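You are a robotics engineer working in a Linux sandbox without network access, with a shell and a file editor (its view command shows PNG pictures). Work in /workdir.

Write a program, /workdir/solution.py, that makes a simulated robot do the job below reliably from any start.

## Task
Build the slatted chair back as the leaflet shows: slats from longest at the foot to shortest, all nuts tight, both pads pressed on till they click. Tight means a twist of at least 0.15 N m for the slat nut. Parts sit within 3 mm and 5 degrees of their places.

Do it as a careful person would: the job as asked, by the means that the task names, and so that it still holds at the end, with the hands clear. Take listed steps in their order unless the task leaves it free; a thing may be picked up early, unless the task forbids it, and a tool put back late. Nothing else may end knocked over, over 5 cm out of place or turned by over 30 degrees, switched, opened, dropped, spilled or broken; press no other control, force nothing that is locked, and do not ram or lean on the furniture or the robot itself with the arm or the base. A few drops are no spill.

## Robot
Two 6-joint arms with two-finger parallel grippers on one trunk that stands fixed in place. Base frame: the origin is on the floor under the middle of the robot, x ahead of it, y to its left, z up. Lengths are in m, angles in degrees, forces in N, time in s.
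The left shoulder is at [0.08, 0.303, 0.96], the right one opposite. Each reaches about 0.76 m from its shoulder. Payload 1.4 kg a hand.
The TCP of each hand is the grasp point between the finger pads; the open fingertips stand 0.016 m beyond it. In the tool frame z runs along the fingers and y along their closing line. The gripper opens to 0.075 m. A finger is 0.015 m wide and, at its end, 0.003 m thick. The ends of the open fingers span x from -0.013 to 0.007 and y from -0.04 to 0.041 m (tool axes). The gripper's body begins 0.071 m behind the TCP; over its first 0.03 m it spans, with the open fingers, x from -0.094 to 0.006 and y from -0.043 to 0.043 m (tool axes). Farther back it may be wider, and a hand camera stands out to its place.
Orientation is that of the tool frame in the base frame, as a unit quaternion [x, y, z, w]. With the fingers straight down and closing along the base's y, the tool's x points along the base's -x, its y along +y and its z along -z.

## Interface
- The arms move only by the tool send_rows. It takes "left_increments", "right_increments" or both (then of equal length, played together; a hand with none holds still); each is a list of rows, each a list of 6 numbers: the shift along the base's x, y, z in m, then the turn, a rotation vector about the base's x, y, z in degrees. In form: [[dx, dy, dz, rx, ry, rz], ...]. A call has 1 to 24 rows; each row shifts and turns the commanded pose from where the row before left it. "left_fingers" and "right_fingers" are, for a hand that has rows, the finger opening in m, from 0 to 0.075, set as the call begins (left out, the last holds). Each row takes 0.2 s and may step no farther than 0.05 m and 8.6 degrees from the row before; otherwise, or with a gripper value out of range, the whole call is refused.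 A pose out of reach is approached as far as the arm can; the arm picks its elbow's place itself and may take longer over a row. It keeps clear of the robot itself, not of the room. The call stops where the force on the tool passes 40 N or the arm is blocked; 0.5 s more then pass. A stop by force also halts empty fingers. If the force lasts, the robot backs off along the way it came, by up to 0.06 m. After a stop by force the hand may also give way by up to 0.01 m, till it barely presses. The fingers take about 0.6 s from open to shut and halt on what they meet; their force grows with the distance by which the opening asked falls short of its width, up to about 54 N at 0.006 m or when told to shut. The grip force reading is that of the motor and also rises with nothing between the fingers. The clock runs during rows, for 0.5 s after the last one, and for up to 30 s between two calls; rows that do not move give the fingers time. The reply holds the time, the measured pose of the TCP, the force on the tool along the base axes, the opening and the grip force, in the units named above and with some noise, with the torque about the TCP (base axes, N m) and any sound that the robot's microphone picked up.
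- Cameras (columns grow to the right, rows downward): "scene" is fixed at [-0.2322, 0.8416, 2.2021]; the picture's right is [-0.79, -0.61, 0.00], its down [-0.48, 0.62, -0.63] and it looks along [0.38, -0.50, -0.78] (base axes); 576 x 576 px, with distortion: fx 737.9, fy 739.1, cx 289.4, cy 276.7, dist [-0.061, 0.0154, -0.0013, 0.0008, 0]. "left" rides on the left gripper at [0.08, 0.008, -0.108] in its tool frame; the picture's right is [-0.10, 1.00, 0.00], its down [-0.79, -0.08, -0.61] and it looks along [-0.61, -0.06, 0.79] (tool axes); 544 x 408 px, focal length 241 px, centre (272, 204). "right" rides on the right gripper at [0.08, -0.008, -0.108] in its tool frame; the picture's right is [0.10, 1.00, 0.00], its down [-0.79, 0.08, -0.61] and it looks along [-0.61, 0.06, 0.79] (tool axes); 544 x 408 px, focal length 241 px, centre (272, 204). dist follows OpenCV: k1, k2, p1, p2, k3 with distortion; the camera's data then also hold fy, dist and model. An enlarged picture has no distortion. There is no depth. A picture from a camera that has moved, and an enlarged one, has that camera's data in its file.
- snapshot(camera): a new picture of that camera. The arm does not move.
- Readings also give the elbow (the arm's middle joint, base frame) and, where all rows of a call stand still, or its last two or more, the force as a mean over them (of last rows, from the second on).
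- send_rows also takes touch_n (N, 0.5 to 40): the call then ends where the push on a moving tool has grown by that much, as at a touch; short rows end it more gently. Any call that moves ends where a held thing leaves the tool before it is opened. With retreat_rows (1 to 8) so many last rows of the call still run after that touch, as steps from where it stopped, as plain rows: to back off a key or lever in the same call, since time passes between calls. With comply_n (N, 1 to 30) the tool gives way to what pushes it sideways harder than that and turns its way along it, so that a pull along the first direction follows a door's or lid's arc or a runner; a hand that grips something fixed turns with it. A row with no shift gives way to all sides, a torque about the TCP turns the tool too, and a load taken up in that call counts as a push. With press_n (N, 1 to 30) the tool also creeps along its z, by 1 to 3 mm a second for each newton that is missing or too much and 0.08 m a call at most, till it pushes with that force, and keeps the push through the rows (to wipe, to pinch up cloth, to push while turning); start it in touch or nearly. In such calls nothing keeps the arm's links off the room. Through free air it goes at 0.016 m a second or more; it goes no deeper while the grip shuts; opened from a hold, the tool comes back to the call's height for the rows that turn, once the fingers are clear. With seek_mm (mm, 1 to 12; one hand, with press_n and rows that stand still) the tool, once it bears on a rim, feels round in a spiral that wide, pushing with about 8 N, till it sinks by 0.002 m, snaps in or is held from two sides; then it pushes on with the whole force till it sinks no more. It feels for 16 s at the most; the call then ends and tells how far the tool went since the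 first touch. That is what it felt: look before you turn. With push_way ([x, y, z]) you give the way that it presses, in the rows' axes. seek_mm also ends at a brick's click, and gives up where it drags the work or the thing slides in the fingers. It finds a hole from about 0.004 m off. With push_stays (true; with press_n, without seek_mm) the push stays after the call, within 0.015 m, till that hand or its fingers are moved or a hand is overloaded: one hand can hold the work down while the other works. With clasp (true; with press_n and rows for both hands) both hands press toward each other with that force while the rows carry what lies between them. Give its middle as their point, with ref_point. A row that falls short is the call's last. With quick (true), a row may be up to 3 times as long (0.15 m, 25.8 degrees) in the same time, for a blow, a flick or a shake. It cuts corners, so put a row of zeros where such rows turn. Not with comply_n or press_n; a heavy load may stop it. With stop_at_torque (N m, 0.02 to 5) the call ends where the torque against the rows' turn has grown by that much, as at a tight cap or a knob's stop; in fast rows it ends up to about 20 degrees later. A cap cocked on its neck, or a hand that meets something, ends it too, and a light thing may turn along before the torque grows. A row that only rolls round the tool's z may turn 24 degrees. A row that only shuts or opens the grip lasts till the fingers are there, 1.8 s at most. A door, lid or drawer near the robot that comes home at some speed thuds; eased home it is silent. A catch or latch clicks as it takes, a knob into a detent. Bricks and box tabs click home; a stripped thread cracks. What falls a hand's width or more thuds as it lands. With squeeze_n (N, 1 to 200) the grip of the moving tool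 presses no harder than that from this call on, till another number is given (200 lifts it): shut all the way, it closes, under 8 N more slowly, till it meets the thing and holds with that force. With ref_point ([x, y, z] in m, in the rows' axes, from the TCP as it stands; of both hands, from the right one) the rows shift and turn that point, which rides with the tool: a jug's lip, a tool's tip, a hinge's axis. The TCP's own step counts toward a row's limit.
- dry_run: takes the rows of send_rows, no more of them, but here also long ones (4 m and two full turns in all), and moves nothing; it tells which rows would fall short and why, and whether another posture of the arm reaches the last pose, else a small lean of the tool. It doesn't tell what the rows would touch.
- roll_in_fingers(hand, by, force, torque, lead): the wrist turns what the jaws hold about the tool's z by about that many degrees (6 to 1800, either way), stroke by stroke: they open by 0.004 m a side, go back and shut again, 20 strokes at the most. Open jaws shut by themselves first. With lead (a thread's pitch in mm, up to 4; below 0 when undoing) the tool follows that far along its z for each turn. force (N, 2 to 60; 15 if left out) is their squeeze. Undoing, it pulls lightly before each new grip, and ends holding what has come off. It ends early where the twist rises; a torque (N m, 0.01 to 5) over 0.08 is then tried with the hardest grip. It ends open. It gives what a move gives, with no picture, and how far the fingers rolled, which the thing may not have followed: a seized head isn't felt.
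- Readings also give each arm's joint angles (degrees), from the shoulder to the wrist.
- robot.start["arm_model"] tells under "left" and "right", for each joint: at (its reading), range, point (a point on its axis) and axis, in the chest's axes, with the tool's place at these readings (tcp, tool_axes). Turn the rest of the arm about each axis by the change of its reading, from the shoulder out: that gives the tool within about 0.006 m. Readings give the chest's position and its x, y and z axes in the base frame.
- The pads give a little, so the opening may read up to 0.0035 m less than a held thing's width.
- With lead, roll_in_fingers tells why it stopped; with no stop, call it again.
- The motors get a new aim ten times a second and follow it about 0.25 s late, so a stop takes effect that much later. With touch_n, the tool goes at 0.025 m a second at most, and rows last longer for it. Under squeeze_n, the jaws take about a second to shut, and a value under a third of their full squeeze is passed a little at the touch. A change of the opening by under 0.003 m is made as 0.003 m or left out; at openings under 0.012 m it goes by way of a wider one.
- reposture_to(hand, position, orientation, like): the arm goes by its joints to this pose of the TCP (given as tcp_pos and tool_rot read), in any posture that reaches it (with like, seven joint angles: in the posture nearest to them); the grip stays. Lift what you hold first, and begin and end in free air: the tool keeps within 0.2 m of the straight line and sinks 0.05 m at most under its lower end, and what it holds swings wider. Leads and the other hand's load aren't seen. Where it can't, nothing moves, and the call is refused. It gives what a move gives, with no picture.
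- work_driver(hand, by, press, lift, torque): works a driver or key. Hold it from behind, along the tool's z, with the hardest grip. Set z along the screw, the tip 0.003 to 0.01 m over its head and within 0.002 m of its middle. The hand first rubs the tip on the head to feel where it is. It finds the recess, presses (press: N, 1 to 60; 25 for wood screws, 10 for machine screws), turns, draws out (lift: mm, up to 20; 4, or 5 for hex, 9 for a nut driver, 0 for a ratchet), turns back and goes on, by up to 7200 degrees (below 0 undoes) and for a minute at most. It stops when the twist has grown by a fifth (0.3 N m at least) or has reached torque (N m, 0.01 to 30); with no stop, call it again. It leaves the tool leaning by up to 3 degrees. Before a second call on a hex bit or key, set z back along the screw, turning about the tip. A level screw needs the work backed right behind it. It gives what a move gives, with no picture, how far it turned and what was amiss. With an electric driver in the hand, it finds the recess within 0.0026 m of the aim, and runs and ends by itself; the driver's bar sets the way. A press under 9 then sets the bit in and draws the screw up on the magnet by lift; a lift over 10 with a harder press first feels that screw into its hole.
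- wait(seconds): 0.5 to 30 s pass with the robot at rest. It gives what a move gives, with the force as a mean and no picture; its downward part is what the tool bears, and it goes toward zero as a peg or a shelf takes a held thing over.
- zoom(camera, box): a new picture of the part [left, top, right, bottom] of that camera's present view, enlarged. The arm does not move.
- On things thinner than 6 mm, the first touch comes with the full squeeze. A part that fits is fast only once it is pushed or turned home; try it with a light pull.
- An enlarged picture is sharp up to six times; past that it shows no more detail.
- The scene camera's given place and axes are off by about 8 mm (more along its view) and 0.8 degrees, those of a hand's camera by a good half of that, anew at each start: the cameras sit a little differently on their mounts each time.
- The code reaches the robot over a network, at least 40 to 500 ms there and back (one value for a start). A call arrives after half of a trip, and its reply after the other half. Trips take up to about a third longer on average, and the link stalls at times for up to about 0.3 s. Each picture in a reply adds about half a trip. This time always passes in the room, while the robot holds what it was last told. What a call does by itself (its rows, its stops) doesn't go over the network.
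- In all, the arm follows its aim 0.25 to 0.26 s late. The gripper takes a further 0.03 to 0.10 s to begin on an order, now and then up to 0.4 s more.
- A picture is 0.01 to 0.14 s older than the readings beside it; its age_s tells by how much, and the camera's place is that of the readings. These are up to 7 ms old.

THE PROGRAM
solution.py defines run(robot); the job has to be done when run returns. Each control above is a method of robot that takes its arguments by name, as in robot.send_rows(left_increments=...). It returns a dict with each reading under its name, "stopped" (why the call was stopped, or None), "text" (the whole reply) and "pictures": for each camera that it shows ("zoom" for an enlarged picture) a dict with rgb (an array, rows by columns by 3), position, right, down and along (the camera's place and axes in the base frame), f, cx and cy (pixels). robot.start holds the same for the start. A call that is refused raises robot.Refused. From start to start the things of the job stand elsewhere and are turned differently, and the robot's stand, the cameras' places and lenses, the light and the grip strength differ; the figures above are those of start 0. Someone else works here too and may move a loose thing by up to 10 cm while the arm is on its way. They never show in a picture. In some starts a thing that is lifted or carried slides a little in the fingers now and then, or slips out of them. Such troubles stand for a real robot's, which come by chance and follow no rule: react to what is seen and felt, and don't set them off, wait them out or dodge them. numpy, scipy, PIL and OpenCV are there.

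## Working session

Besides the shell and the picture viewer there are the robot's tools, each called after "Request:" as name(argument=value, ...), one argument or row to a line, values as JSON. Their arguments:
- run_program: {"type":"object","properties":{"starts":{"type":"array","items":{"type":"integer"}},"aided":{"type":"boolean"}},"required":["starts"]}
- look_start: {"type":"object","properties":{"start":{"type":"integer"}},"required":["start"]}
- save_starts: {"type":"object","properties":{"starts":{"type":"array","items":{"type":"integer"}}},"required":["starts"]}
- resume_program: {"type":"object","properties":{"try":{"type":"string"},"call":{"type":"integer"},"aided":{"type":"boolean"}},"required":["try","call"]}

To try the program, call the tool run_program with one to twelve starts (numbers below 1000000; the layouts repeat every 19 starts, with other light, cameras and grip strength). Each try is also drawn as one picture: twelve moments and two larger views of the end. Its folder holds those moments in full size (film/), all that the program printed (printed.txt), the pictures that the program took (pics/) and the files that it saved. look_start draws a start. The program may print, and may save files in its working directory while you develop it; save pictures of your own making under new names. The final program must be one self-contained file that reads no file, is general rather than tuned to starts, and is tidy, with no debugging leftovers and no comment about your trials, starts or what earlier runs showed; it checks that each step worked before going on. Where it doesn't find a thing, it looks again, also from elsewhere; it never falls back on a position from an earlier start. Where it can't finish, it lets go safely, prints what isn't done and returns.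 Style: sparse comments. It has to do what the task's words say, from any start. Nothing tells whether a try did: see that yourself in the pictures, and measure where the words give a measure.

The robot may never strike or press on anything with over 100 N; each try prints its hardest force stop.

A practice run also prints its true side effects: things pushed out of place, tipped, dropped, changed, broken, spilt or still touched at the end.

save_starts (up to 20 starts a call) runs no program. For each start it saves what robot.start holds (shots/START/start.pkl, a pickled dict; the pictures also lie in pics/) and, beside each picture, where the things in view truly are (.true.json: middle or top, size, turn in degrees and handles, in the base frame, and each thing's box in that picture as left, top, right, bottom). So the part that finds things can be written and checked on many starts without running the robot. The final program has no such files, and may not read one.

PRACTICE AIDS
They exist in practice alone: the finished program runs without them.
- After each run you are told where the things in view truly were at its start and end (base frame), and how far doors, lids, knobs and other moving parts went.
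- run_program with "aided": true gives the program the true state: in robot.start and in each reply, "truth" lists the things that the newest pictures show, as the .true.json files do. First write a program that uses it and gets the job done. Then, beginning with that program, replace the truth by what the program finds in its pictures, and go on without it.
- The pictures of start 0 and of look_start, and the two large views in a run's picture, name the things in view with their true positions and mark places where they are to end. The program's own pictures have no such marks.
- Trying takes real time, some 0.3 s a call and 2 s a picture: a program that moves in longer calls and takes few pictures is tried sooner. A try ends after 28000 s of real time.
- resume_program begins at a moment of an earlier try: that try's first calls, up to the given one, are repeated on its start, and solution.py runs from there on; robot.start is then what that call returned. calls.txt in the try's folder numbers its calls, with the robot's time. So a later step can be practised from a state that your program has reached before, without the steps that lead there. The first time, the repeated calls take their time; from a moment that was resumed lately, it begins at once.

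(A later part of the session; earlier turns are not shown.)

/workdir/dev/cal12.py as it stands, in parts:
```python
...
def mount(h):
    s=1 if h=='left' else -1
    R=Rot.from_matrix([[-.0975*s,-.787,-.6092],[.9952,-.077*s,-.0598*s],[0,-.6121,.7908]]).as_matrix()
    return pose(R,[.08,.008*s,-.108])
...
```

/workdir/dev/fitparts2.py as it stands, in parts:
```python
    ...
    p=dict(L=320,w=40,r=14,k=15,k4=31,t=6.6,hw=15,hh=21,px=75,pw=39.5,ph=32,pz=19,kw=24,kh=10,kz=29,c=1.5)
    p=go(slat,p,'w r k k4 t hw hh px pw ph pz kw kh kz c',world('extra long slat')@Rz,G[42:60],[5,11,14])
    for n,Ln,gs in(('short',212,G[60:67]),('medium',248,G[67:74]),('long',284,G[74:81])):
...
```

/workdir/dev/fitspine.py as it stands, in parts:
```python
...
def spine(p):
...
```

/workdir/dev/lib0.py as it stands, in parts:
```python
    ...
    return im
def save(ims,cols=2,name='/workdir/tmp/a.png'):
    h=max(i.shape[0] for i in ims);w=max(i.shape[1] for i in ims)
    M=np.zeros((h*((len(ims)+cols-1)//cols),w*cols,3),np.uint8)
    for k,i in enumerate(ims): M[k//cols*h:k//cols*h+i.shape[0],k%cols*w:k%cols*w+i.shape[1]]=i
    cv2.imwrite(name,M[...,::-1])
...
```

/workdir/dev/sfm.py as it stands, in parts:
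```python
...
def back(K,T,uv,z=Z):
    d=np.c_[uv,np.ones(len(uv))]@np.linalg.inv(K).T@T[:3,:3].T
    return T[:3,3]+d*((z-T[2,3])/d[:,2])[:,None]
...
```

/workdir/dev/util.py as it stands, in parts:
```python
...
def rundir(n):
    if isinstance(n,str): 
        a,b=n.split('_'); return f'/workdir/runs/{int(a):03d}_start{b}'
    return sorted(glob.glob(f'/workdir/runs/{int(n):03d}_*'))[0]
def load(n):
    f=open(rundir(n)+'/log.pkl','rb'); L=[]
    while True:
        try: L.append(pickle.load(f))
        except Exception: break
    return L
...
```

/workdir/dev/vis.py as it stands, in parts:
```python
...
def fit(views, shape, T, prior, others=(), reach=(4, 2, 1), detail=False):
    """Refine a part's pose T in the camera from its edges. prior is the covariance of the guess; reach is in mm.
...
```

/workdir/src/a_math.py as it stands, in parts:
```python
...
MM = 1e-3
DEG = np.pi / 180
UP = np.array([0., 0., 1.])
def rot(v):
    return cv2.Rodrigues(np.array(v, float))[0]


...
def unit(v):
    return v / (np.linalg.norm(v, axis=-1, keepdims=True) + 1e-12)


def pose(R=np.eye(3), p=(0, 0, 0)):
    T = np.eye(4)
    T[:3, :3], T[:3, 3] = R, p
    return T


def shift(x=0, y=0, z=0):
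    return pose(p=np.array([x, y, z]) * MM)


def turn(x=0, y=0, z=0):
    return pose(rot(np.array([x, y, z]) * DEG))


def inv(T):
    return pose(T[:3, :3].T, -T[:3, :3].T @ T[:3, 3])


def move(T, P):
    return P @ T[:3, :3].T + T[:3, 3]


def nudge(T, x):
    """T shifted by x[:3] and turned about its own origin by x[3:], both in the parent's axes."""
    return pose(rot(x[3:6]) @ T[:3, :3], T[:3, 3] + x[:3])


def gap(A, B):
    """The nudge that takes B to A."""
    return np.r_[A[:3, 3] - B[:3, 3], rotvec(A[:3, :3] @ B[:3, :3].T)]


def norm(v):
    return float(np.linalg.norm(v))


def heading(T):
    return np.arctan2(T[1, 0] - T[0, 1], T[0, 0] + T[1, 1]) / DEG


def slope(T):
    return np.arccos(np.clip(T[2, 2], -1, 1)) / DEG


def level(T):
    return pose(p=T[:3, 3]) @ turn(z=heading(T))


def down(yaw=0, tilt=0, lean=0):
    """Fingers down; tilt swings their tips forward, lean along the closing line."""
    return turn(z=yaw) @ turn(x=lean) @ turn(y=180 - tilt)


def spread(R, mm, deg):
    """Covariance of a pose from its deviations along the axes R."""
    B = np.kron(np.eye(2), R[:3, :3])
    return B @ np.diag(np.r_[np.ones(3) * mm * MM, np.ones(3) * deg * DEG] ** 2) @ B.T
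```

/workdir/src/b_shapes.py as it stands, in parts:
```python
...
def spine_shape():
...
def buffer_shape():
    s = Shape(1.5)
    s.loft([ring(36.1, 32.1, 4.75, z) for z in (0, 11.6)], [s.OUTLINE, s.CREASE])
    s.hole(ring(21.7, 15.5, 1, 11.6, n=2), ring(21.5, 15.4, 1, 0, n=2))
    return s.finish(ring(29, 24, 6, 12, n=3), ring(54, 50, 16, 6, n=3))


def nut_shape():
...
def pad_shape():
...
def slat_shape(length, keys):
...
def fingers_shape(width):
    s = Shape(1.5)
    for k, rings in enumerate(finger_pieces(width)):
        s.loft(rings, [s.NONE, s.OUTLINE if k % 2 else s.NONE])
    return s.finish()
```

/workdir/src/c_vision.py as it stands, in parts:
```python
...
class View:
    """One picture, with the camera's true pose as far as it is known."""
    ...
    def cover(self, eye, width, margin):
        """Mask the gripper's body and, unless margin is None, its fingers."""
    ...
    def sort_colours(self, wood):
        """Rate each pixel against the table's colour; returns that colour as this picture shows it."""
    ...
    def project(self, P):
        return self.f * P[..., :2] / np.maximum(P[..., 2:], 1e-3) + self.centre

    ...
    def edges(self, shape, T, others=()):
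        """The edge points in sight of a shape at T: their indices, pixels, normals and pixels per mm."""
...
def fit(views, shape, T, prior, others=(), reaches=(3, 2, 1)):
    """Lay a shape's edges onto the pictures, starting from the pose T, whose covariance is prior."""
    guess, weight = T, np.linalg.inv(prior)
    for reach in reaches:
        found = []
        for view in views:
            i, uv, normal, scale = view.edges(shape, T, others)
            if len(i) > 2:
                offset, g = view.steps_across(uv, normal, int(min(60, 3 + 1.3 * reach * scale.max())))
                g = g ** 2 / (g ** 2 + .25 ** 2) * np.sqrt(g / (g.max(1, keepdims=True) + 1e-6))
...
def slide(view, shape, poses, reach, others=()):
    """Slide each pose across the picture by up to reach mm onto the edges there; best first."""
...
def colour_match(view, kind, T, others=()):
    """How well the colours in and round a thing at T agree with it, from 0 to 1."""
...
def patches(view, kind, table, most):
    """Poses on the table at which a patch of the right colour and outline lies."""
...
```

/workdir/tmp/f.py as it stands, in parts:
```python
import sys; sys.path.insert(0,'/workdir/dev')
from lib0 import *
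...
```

```bash
cd /workdir; cat > src/d_arm.py <<'EOF'
class Trouble(Exception):
    """A step did not work."""


class Chain:
    """The arm as its motors read it."""

    def __init__(self, start, hand):
        model, chest = start['arm_model'][hand], np.round(start['chest position'], 3)
        self.used = [j for j, axis in enumerate(model['axis']) if np.any(axis)]
        self.at = np.radians(model['at'])[self.used]
        self.low, self.high = np.radians(model['range'])[self.used].T
        self.point = np.array(model['point'])[self.used] + chest
        self.axis = unit(np.array(model['axis'])[self.used])
        self.tool = pose(Rotation.from_matrix(np.array(model['tool_axes']).T).as_matrix(), model['tcp'] + chest)

    def forward(self, q, jacobian=False):
        R, t, points, axes = np.eye(3), np.zeros(3), [], []
        for p, a, angle in zip(self.point, self.axis, q - self.at):
            points.append(R @ p + t)
            axes.append(R @ a)
            R = R @ rot(a * angle)
            t = points[-1] - R @ p
        T = pose(R, t) @ self.tool
        return (T, np.c_[np.cross(axes, T[:3, 3] - points), axes].T) if jacobian else T

    def solve(self, T, q):
        for k in range(20):
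            F, J = self.forward(q, True)
            e = gap(T, F)
            if np.abs(e).max() < 1e-6:
                return q
            d = J.T @ np.linalg.solve(J @ J.T + 1e-7 * np.eye(6), e)
            q = q + d * min(1, .6 / np.abs(d).max())
            if q[2] < 20 * DEG and k > 4:
                break
            q[2] = max(q[2], 20 * DEG)
        return None


class Arm:
    BASE, JOINTS, MOUNT, SLACK = (slice(k, k + 6) for k in range(0, 24, 6))
    USUAL = np.r_[np.zeros(18), np.array([.12, 0, 0, 0, .12, .12]) * DEG]
    SPREAD = np.r_[[8 * MM] * 3, [1 * DEG] * 3, [2.5 * DEG] * 6, [5 * MM] * 3, [.6 * DEG] * 3,
                   np.array([.06, .02, .02, .03, .06, .06]) * DEG]

    def __init__(self, link, name):
        self.link, self.name, self.chain = link, name, Chain(link.reply, name)
        self.side = 1 if name == 'left' else -1
        self.mount = shift(80, 8 * self.side, -108) @ turn(z=5.6 * self.side) @ turn(y=-37.74) @ turn(z=90)
        self.eye, self.eye_doubt = self.mount.copy(), 8
        self.errors, self.wood = self.USUAL.copy(), np.array([-.25, -.07, 5.])
        self.q, self.aim = self.chain.at.copy(), self.chain.at.copy()
        self.play, self.way = np.zeros(6), np.zeros(6)
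        self.bias, self.lag = np.zeros(6), np.array([.27, 1.1, .6, .55, .55, .5]) * DEG
        self.doubt = np.tile(np.diag([.3, .25]) ** 2, (6, 1, 1))
        self.held = self.grip = None
        self.read(link.reply)

    def read(self, reply):
        def value(key):
            return np.array(reply[f'{self.name}_{key}'])
        self.note(pose(Rotation.from_quat(value('tool_rot')).as_matrix(), value('tcp_pos')),
                  np.radians(value('joint angles'))[self.chain.used], .06)
        self.width = float(value('gripper_width')) / MM
        self.force = np.array(reply.get(f'{self.name}_mean force', value('ft_force')))

    def note(self, T, q, trust):
        """Take the joint angles from the read pose T and the rough angles q."""
        F, J = self.chain.forward(q, True)
        W = np.repeat([.1 * MM, .05 * DEG], 3) ** -2.
        q = q + np.linalg.solve((J.T * W) @ J + np.eye(6) / (trust * DEG) ** 2, J.T @ (W * gap(T, F)))
        self.q, self.play = q, np.clip(self.play + (q - self.q) / (.12 * DEG), -1, 1)

    def camera(self, q=None, play=None, errors=None):
        q, play = (self.q, self.play) if q is None else (q, play)
        x = self.errors if errors is None else errors
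        flange = self.chain.forward(q + x[self.JOINTS] - x[self.SLACK] * play)
        return nudge(np.eye(4), x[self.BASE]) @ flange @ self.mount @ nudge(np.eye(4), x[self.MOUNT])

    def tool(self, q=None):
        return self.camera(q, self.play) @ inv(self.eye)

    def joints(self, T, near=None, margin=0):
        """The motor angles that truly put the tool at T; None if it is out of reach."""
        x, chain = self.errors, self.chain
        flange = inv(nudge(np.eye(4), x[self.BASE])) @ T @ self.eye @ inv(self.mount @ nudge(np.eye(4), x[self.MOUNT]))
        offset = x[self.JOINTS] - x[self.SLACK] * self.play
        if near is None:
            dx, dy = (flange @ shift(z=-200))[:2, 3] - chain.point[0, :2]
            swing = np.arctan2(dy, dx) / DEG
            roll = (heading(flange @ turn(y=180)) - swing + 180) % 360 - 180
            if abs(roll) > 135 or np.hypot(dx, dy) > .6:
                return None
            near = np.radians([-swing * self.side, 45, 75, 60, 90, roll * self.side])
        q = chain.solve(flange, near + offset)
        if q is None:
            return None
        q, room = q - offset, (1.5 + margin) * DEG
        inside = (q > chain.low + room).all() and (q < chain.high - room).all()
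        return q if inside and q[2] > (27 + 2 * margin) * DEG else None

    def picture(self, call, **arguments):
        pictures = getattr(self.link.robot, call)(camera=self.name, **arguments)['pictures']
        picture = pictures['zoom' if call == 'zoom' else self.name]
        axes = Rotation.from_matrix(np.c_[picture['right'], picture['down'], picture['along']]).as_matrix()
        self.note(pose(axes, picture['position']) @ inv(self.mount), self.q, .3)
        return View(picture, self)

    def snapshot(self):
        view = self.picture('snapshot')
        self.wood = view.sort_colours(self.wood)
        return view

    def zoom(self, wide, point, radius):
        P = move(inv(self.camera()), point)
        half = wide.size * np.clip(radius * MM * wide.f / max(P[2], .02) / wide.size[1], 1 / 12, 1 / 2.5)
        middle = np.clip(wide.project(P), half, wide.size - half)
        return self.picture('zoom', box=[int(v) for v in np.r_[middle - half, middle + half]])

    def look(self, point, radius):
        wide = self.snapshot()
        return [wide, self.zoom(wide, point, radius)]

    def send(self, aims, fingers=None, **options):
        frames = [self.chain.forward(q) for q in [self.aim, *aims]]
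        rows = [(gap(B, A) / np.repeat([1, DEG], 3)).tolist() for A, B in itertools.pairwise(frames)]
        if fingers is not None:
            options[f'{self.name}_fingers'] = float(np.clip(fingers * MM, 0, .075))
        self.aim = np.array(aims[-1])
        reply = self.link.call('send_rows', **{f'{self.name}_increments': rows}, **options)
        if reply['stopped'] or 'out of reach' in reply['text']:
            self.forget()
            return False
        return True

    def rest(self, rows=3, **options):
        return self.send([self.aim] * rows, **options)

    def steps(self, a, b, mm):
        e = gap(self.chain.forward(b), self.chain.forward(a))
        size = max(norm(e[:3]) / MM, norm(e[3:]) / DEG * 5, np.abs(b - a).max() / DEG * 3.5)
        n = max(1, int(np.ceil(size / mm)))
        return [a + (b - a) * (k + 1) / n for k in range(n)]

    def follow(self, path, speed=38, still=3, free=True, **options):
        """Run through the joint angles of path, aiming beyond them by as much as friction holds each joint back."""
        aims, last = [self.aim], self.q
        for q in path:
            moving = np.abs(q - last) > .03 * DEG
            self.way = np.where(moving, np.sign(q - last), self.way)
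            ahead = self.bias + self.lag * self.way * np.where(moving, 1, .6)
            if np.abs(last + ahead - aims[-1]).max() > .6 * DEG:
                aims += self.steps(aims[-1], last + ahead, 38)
            aims += self.steps(aims[-1], q + ahead, speed)
            before, last = last, q
        aims = aims[1:] + aims[-1:] * still
        if not all(self.send(aims[k:k + 24], **options) for k in range(0, len(aims), 24)):
            return False
        if free and still > 1:
            self.learn(before)
        return True

    def learn(self, before):
        """Update each joint's friction and sag from where it came to rest."""
        for j in np.where((self.q - before) * self.way > .1 * DEG)[0]:
            h, P = np.array([1, self.way[j]]), self.doubt[j] + np.diag([.04, .015]) ** 2
            gain = P @ h / (h @ P @ h + .2 ** 2)
            self.doubt[j] = P - np.outer(gain, h @ P)
            miss = self.aim[j] - self.q[j] - self.bias[j] - self.lag[j] * self.way[j]
            self.bias[j] += gain[0] * miss
            self.lag[j] = np.clip(self.lag[j] + gain[1] * miss, .1 * DEG, 3 * DEG)

    def forget(self):
        """The robot has changed its own aim."""
        self.aim = self.q + self.bias
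        self.doubt[:, 0, 0] += .8 ** 2

    def line(self, start, T):
        """Joint angles along the straight line from the angles start to the pose T."""
        end = self.joints(T)
        if end is None:
            raise Trouble(f'the {self.name} hand does not reach')
        first, path = self.tool(start), []
        n = int(max(norm(T[:3, 3] - first[:3, 3]) / .075, np.abs(end - start).max() / (21 * DEG))) + 1
        for t in np.arange(1, n) / n:
            q = start + t * (end - start)
            straight = self.joints(pose(self.tool(q)[:3, :3], first[:3, 3] + t * (T - first)[:3, 3]), q)
            path.append(q if straight is None else straight)
        return path + [end]

    def go(self, *poses, **options):
        path = [self.q]
        for T in poses:
            path += self.line(path[-1], T)
        return self.follow(path[1:], **options)

    def trim(self, T, grip=np.eye(4), within=.4):
        """Bring the point grip of the tool over T with small turns of the wrist alone."""
        for _ in range(6):
            here = self.tool() @ grip
            e = gap(T, here)[[0, 1, 5]]
            if norm(e[:2]) < within * MM and abs(e[2]) < .7 * DEG:
                return
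            J = np.array([gap(self.tool(self.q + 1e-3 * d) @ grip, here)[[0, 1, 5]] for d in np.eye(6)[3:]]).T / 1e-3
            step = np.r_[0, 0, 0, np.clip(np.linalg.solve(J, e), -2 * DEG, 2 * DEG)]
            moving = np.abs(step) > np.array([1, 1, 1, .17 * within, .17 * within, .5]) * DEG
            way = np.sign(step)
            further = np.maximum(way * self.aim + np.clip(np.abs(step), .1 * DEG, .3 * DEG),
                                 way * (self.q + step + self.bias) + self.lag)
            self.way = np.where(moving, way, self.way)
            self.send([np.where(moving, way * further, self.aim)] * 3)


class Link:
    def __init__(self, robot):
        self.robot, self.reply = robot, robot.start
        self.arms = [Arm(self, name) for name in ('left', 'right')]

    def call(self, name, **arguments):
        self.reply = getattr(self.robot, name)(**arguments)
        for arm in self.arms:
            arm.read(self.reply)
        return self.reply


EOF
cat > src/e_parts.py <<'EOF'
@dataclass(eq=False)
class Kind:
    """size, middle (height of its outline above the table), rest (usual height of its bottom) and tips in mm."""
    name: str
    shape: Shape
    colour: str
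    size: tuple
    middle: float
    rest: float
    period: int
    yaws: tuple = ()
    tilts: tuple = (0,)
    tips: tuple = (2.5,)
    squeeze: float = 200

    def width(self, yaw):
        return self.size[0] if yaw % 180 == 90 else self.size[1]


SPINE = Kind('spine', spine_shape(), 'grey', (363, 56), 14, 0, 360, (0, 180))
BUFFER = Kind('buffer', buffer_shape(), 'black', (36, 32), 11, 3, 180, (0, 90, 180, 270), (0, 10, 20), (2.5,), 20)
NUT = Kind('nut', nut_shape(), 'grey', (25, 25), 24, 13, 45, tuple(range(0, 360, 45)), (0,), (4,), 30)
PAD = Kind('pad', pad_shape(), 'black', (74, 52), 27, 9, 180, (0, 180), (0, 10, 20), (3,), 30)
SLATS = [Kind(f'{name} slat', slat_shape(length, keys), 'teal', (length, 40), 32, 21, 180, (0, 180),
              (0, 8, 15, 20, 25), (-4, .7))
         for name, length, keys in (('extra long', 320, (-KEY_AT, KEY_AT)), ('long', 284, ()), ('medium', 248, ()),
                                    ('short', 212, ()))]


@dataclass(eq=False)
class Step:
    """One part and its seat on the spine; travel and clear are how far above the seat it meets and clears its post."""
    name: str
    kind: Kind
    seat: np.ndarray
    travel: float
    clear: float


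def leaflet():
    slat, nut = BAR_TOP + BUFFER_HEIGHT, BAR_TOP + BUFFER_HEIGHT + SLAT_HEIGHT
    steps = [Step(f'buffer {k + 1}', BUFFER, shift(x, 0, BAR_TOP), POST_TOP - BAR_TOP, STUD_TOP - BAR_TOP)
             for k, x in enumerate(POSTS)]
    steps += [Step(kind.name, kind, shift(x, 0, slat) @ turn(z=90), POST_TOP - slat, STUD_TOP - slat)
              for kind, x in zip(SLATS, POSTS)]
    steps += [Step(f'nut {k + 1}', NUT, shift(x, 0, nut), STUD_TOP - nut, STUD_TOP - nut) for k, x in enumerate(POSTS)]
    return steps + [Step(f'pad {k + 1}', PAD, steps[4].seat @ shift(x, 0, KEY_FOOT), KEY_TOP - KEY_FOOT, KEY_TOP - KEY_FOOT)
                    for k, x in enumerate((KEY_AT, -KEY_AT))]


def recognise(views, kind, T, reach, others=(), yaws=(0,), height=8, tilt=3):
    """The best fit of a thing within about reach mm of T, or None if the pictures do not show it there."""
    prior = spread(np.eye(3), np.array([reach / 2 + height, reach / 2 + height, height]), np.array([tilt, tilt, 10]))
    view = views[-1] if kind.size[0] < 100 else views[0]
    fits = [fit(views, kind.shape, guess, prior, others, (5, 3, 1.5, 1))
            for guess in slide(view, kind.shape, [T @ turn(z=yaw) for yaw in yaws], reach, others)[:3]]
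    fits = [f for f in fits if f.count > 30 and f.score > .5 and colour_match(views[0], kind, f.T, others) > .6]
    return max(fits, key=lambda f: f.score, default=None)


def find_spine(view, table):
    """The spine anywhere in a wide picture, however wrong the camera's pose still is."""
    fits = []
    for patch in patches(view, SPINE, table, 2):
        ray = patch[:3, 3] - view.T[:3, 3]
        guesses = [pose(p=ray * far) @ patch @ turn(z=yaw + end)
                   for far in (-.12, -.06, 0, .06, .12) for yaw in (-3, 0, 3) for end in (0, 180)]
        fits += [fit([view], SPINE.shape, guess, spread(np.eye(3), 20, 5), (), (10, 6, 4, 2, 1))
                 for guess in slide(view, SPINE.shape, guesses, 35)[:4]]
    fits = [f for f in fits if f.count > 100 and f.score > .5 and colour_match(view, SPINE, f.T) > .6]
    return max(fits, key=lambda f: f.score, default=None)


class Calibration:
    """Finds the true kinematics of both arms, and the spine, from views of the spine."""

    def __init__(self, arms, spine):
        self.arms, self.spine, self.sights = arms, level(spine), []
        self.covariance = np.diag(np.r_[Arm.SPREAD, Arm.SPREAD, [.03] * 3, .1] ** 2)

    def add(self, arm, view, found):
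        noise = np.linalg.inv(found.information + np.eye(6)) + spread(np.eye(3), .5, .12)
        weight = np.linalg.cholesky(np.linalg.inv(noise)).T
        self.sights.append((arm, view.q, view.play, inv(view.T) @ found.T, weight))

    def jacobian(self, arm, q, play, seen):
        """How the spine's place as seen, less its true place, changes with each unknown."""
        here, J, first = arm.camera(q, play) @ seen, np.zeros((6, 52)), 24 * self.arms.index(arm)
        for k, d in enumerate(np.eye(24) * 1e-5):
            J[:, first + k] = gap(arm.camera(q, play, arm.errors + d) @ seen, here) / 1e-5
        J[[0, 1, 2, 5], range(48, 52)] = -1
        return gap(here, self.spine), J

    def solve(self, rounds):
        """Returns how far each view is off, in standard deviations."""
        prior = np.r_[Arm.SPREAD, Arm.SPREAD, [1] * 4] ** -2.
        for _ in range(rounds):
            H = np.diag(prior)
            b = prior * np.r_[np.ravel([Arm.USUAL - arm.errors for arm in self.arms]), np.zeros(4)]
            terms = [(weight @ e, weight @ J) for *sight, weight in self.sights for e, J in [self.jacobian(*sight)]]
            trust = np.ones(len(terms))
            for _ in range(5):
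                self.covariance = np.linalg.inv(H + sum(t * J.T @ J for t, (_, J) in zip(trust, terms)))
                step = self.covariance @ (b - sum(t * J.T @ e for t, (e, J) in zip(trust, terms)))
                off = np.array([norm(e + J @ step) for e, J in terms])
                trust = 1 / (1 + (off / 4) ** 4)
            for k, arm in enumerate(self.arms):
                arm.errors = arm.errors + step[24 * k:24 * k + 24]
            self.spine = nudge(self.spine, np.r_[step[48:51], 0, 0, step[51]])
        return off

    def doubt(self, arm, q):
        """Covariance of where the spine will be seen from the joint angles q."""
        _, J = self.jacobian(arm, q, arm.play, inv(arm.camera(q, arm.play)) @ self.spine)
        return J @ self.covariance @ J.T


def fit_fingers(arm, views):
    """Find the fingers in pictures that were all taken at the present opening."""
    eye = arm.mount @ nudge(np.eye(4), np.r_[0, 0, 0, arm.errors[Arm.MOUNT][3:]])
    for view in views:
        view.T = eye
        view.cover(eye, arm.width, None)
    shape, prior = fingers_shape(arm.width), spread(np.eye(3), 6, .3)
    guesses = slide(views[0], shape, [shift(*d * np.array([.6, 0, -.8])) for d in (-10, -5, 0, 5, 10)], 14)[:2]
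    found = max((fit(views, shape, guess, prior, (), (4, 2, 1)) for guess in guesses), key=lambda f: f.score)
    if found.score < .5:
        raise Trouble(f'the {arm.name} camera does not show its fingers')
    arm.eye, arm.eye_doubt = inv(found.T) @ eye, 1


EOF
cat > src/f_job.py <<'EOF'
CLEAR = 68


class Job:
    def __init__(self, robot):
        self.link = Link(robot)
        self.arms = self.left, self.right = self.link.arms
        self.spine, self.table = None, .74
        self.steps, self.fitted, self.done = leaflet(), {}, []

    def things(self, spine=True, but=None):
        """The spine and what is on it, as shapes with their poses."""
        parts = [(step.kind.shape, self.spine @ T) for step, T in self.fitted.items() if step is not but]
        return [(SPINE.shape, self.spine)] * spine + parts

    def raised(self, arm, T):
        """The tool pose T at a height where the hand and its load pass over everything."""
        lowest = (T @ shift(z=16))[2, 3] - 3 * MM
        if arm.held:
            lowest = min(lowest, (T @ arm.grip)[2, 3])
        clear = CLEAR + 16 * any(step.kind is PAD for step in self.fitted)
        return pose(p=UP * max(0, self.table + clear * MM - lowest)) @ T

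    def rise(self, arm, **options):
        T = self.raised(arm, arm.tool())
        if T[2, 3] - arm.tool()[2, 3] < 8 * MM:
            return
        inward = unit(np.r_[arm.chain.point[0, :2] - T[:2, 3], 0])
        reachable = (U for d in range(0, 80, 6) if arm.joints(U := pose(p=inward * d * MM) @ T) is not None)
        arm.go(next(reachable, T), still=0, **options)

    def travel(self, arm, T, **options):
        other = self.arms[arm is self.left]
        if norm((other.tool() - T)[:2, 3]) < .36 or other.tool()[1, 3] * other.side < .22:
            self.park(other)
        self.rise(arm)
        if not arm.go(self.raised(arm, T), **options):
            raise Trouble(f'the {arm.name} arm was stopped on its way')

    def park(self, arm):
        self.rise(arm)
        arm.go(pose(p=[.24, .56 * arm.side, max(.88, min(arm.tool()[2, 3], .93))]) @ down(45 * arm.side), still=0)

    def calibrate(self):
        for arm in self.arms:
            self.park(arm)
        calibration = None
        for arm in self.arms:
            found = self.search_spine(arm)
            calibration = calibration or Calibration(self.arms, found.T)
            calibration.add(arm, self.view, found)
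            calibration.solve(3)
            self.spine, self.table = calibration.spine, calibration.spine[2, 3]
            views, candidates = [], self.viewpoints(arm)
            for _ in range(14):
                doubts = [calibration.doubt(arm, q) for q in candidates]
                k = int(np.argmax([np.linalg.slogdet(P + spread(np.eye(3), .5, .12))[1] for P in doubts]))
                arm.go(arm.tool(candidates.pop(k)), fingers=40, still=5)
                view, P = arm.snapshot(), doubts[k] + spread(np.eye(3), 1, .3)
                views.append(view)
                guess = slide(view, SPINE.shape, [calibration.spine], min(35, 3 * np.trace(P[:3, :3]) ** .5 / MM))
                found = fit([view], SPINE.shape, (guess or [calibration.spine])[0], 4 * P, (), (8, 5, 3, 2, 1))
                if found.score < .6:
                    found = find_spine(view, self.table)
                if found:
                    calibration.add(arm, view, found)
                    off = calibration.solve(2)
                if sum(sight[0] is arm for sight in calibration.sights) > 10:
                    break
            fit_fingers(arm, [arm.zoom(view, (arm.tool() @ shift(z=4))[:3, 3], 30)] + views)
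            self.park(arm)
        self.spine, self.table = calibration.spine, calibration.spine[2, 3]
        if len(off) < 16 or np.mean(off > 5) > .2:
            raise Trouble('the views of the spine do not agree')

    def search_spine(self, arm):
        for x, y, yaw in ((.30, .06, 0), (.24, .02, 0), (.36, .10, -15), (.30, .2, -30), (.26, -.06, 0)):
            arm.go(pose(p=[x, y * arm.side, .92]) @ down(yaw * arm.side, 5), fingers=40, still=5)
            self.view = arm.snapshot()
            if found := find_spine(self.view, self.table):
                return found
        raise Trouble('the spine is not to be seen')

    def viewpoints(self, arm):
        """Joint angles of many different poses from which the camera sees most of the spine."""
        random, found = np.random.default_rng(1), []
        landmarks = move(self.spine, np.c_[np.r_[POSTS, -160], np.zeros(5), np.full(5, 20)] * MM)
        for _ in range(4000):
            offset = random.uniform([-.2, -.12, .115], [.02, .3, .19]) * [1, arm.side, 1]
            T = pose(p=self.spine[:3, 3] + offset) @ down(*random.uniform([-110, -12, -10], [110, 28, 10]))
            P = move(inv(T @ arm.eye), landmarks)
            in_sight = (np.abs(P[:, 0]) < P[:, 2]) & (P[:, 1] > -.72 * P[:, 2]) & (P[:, 1] < 0)
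            if in_sight.sum() > 3 and T[0, 3] > .22 and (q := arm.joints(T, margin=4)) is not None:
                found.append(q)
            if len(found) == 50:
                break
        return found
EOF
cat > dev/e6.py <<'EOF'
def run(robot):
    robot=Rec(robot); job=Job(robot)
    job.calibrate()
    for a in job.arms: print(a.name,(a.errors/np.r_[[MM]*3,[DEG]*9,[MM]*3,[DEG]*9]).round(2).tolist(),(gap(a.eye,a.mount)/np.repeat([MM,DEG],3)).round(2),(a.lag/DEG).round(2))
    print(job.spine[:3,3].round(4),heading(job.spine))
EOF
cat > dev/rec.py <<'EOF'
import pickle as _pickle
class Rec:
    """development recorder: logs every call"""
    def __init__(s, robot):
        s._r=robot; s.start=robot.start; s.Refused=robot.Refused; s.n=0; s.last=robot.start
        s._f=open('log.pkl','wb'); s._dump('start',{},robot.start)
    def _dump(s,name,k,r):
        r={**r,'pictures':{c:{a:b for a,b in p.items() if a!='rgb'} for c,p in (r.get('pictures') or {}).items()}}
        _pickle.dump((name,k,r),s._f); s._f.flush()
    def __getattr__(s,name):
        fn=getattr(s._r,name)
        def call(**k):
            r=fn(**k); s.n+=1; s.last=r; s._dump(name,k,r)
            return r
        return call
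EOF
cat > dev/lib.py <<'EOF'
"""offline helpers on the current src"""
import sys,glob,pickle,os,time
sys.path.insert(0,'/workdir/dev')
for _f in sorted(glob.glob('/workdir/src/*.py')): exec(compile(open(_f).read(),_f,'exec'))
np.set_printoptions(precision=2,suppress=True,linewidth=190)
UN=np.repeat([MM,DEG],3)
def rundir(n):
    if isinstance(n,str) and '_' in n:
        a,b=n.split('_'); return f'/workdir/runs/{int(a):03d}_start{b}'
    return sorted(glob.glob(f'/workdir/runs/{int(n):03d}_*'))[0]
def load(n):
    f=open(rundir(n)+'/log.pkl','rb'); L=[]
    while True:
        try: L.append(pickle.load(f))
        except Exception: break
    return L
def withrgb(n,i,r):
    out={}
    for c,p in (r.get('pictures') or {}).items():
        out[c]=p if 'rgb' in p else {**p,'rgb':cv2.imread(f'{rundir(n)}/pics/{i:03d}_{c}.png')[...,::-1]}
    return {**r,'pictures':out}
def draw(view,items,others=(),scale=1,mask=True):
    im=view.rgb.copy()
    if mask: im[view.mask>0]=im[view.mask>0]*.6+[0,0,60]
    im=cv2.resize(im.astype(np.uint8),None,fx=scale,fy=scale,interpolation=cv2.INTER_CUBIC)
    for k,(sh,T) in enumerate(items):
        i,uv,n,_=view.edges(sh,T,others)
        for p in ((uv+.5)*scale-.5).round().astype(int): im[p[1],p[0]:p[0]+2]=[(255,0,0),(255,255,0),(0,255,0)][k%3]
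    return im
def save(ims,cols=2,name='/workdir/tmp/a.png'):
    h=max(i.shape[0] for i in ims);w=max(i.shape[1] for i in ims)
    M=np.zeros((h*((len(ims)+cols-1)//cols),w*cols,3),np.uint8)
    for k,i in enumerate(ims): M[k//cols*h:k//cols*h+i.shape[0],k%cols*w:k%cols*w+i.shape[1]]=i
    cv2.imwrite(name,M[...,::-1])
EOF
cat > tmp/t1.py <<'EOF'
exec(open('dev/lib.py').read())
ims=[]
for k in range(19):
    class Rb: start=pickle.load(open(f'shots/{k}/start.pkl','rb'))
    link=Link(Rb); a=link.arms[0]
    if a.tool()[1,3]>.2: continue
    v=View(Rb.start['pictures']['left'],a); w=v.sort_colours(a.wood); t=time.time(); f=find_spine(v,.74)
    print(k,w,round(time.time()-t,1),f and (round(f.score,2),f.count,f.T[:3,3]/MM,heading(f.T).round(1),slope(f.T).round(1),colour_match(v,SPINE,f.T)))
    ims.append(draw(v,[(SPINE.shape,f.T)] if f else []))
    c=v.colour; ims.append((np.dstack([c['grey']+.5*c['board'],c['teal']+.3*c['table'],c['black']])*255).clip(0,255).astype(np.uint8))
save(ims[:16],4)
EOF
python3 tmp/t1.py
```

```text
1 [-0.16 -0.05  5.  ] 1.9 (0.67, 748, array([320.89,   4.39, 743.72]), np.float64(-95.6), np.float64(2.1), np.float32(1.0))
4 [-0.31 -0.12  5.01] 2.0 (0.73, 519, array([358.74,  27.08, 747.35]), np.float64(-87.1), np.float64(1.7), np.float32(1.0))
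5 [-0.14 -0.03  5.03] 2.0 (0.54, 393, array([215.83, -65.01, 761.77]), np.float64(87.9), np.float64(1.9), np.float32(1.0))
7 [-0.2  -0.05  4.88] 1.9 (0.69, 759, array([366.15, 104.32, 740.21]), np.float64(-93.9), np.float64(2.6), np.float32(1.0))
8 [-0.24 -0.06  5.18] 1.9 (0.57, 351, array([462.5 , -13.98, 758.71]), np.float64(-93.1), np.float64(2.9), np.float32(1.0))
9 [-0.11 -0.01  5.15] 1.9 (0.73, 749, array([358.01,  98.72, 746.21]), np.float64(-87.8), np.float64(1.2), np.float32(1.0))
10 [-0.18 -0.06  4.96] 2.1 (0.64, 455, array([419.05, -40.72, 751.45]), np.float64(-89.1), np.float64(1.3), np.float32(1.0))
12 [-0.18 -0.06  4.9 ] 2.0 (0.73, 478, array([392.12, -80.54, 746.37]), np.float64(-88.4), np.float64(2.1), np.float32(1.0))
13 [-0.27 -0.12  4.9 ] 2.1 (0.66, 164, array([158.74, -71.83, 781.81]), np.float64(90.7), np.float64(6.1), np.float32(0.6683583))
14 [-0.19 -0.07  5.16] 2.1 (0.74, 525, array([417.89, 110.91, 744.6 ]), np.float64(-82.0), np.float64(1.5), np.float32(1.0))
16 [-0.24 -0.09  5.25] 2.0 (0.66, 361, array([469.5 ,  78.7 , 745.44]), np.float64(-87.1), np.float64(1.2), np.float32(1.0))
17 [-0.29 -0.1   4.87] 1.9 (0.67, 409, array([419.4 , -53.58, 748.35]), np.float64(-91.6), np.float64(1.8), np.float32(1.0))
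18 [-0.11 -0.02  5.15] 2.0 (0.68, 440, array([465.32, -10.83, 747.92]), np.float64(-90.4), np.float64(2.3), np.float32(1.0))
```

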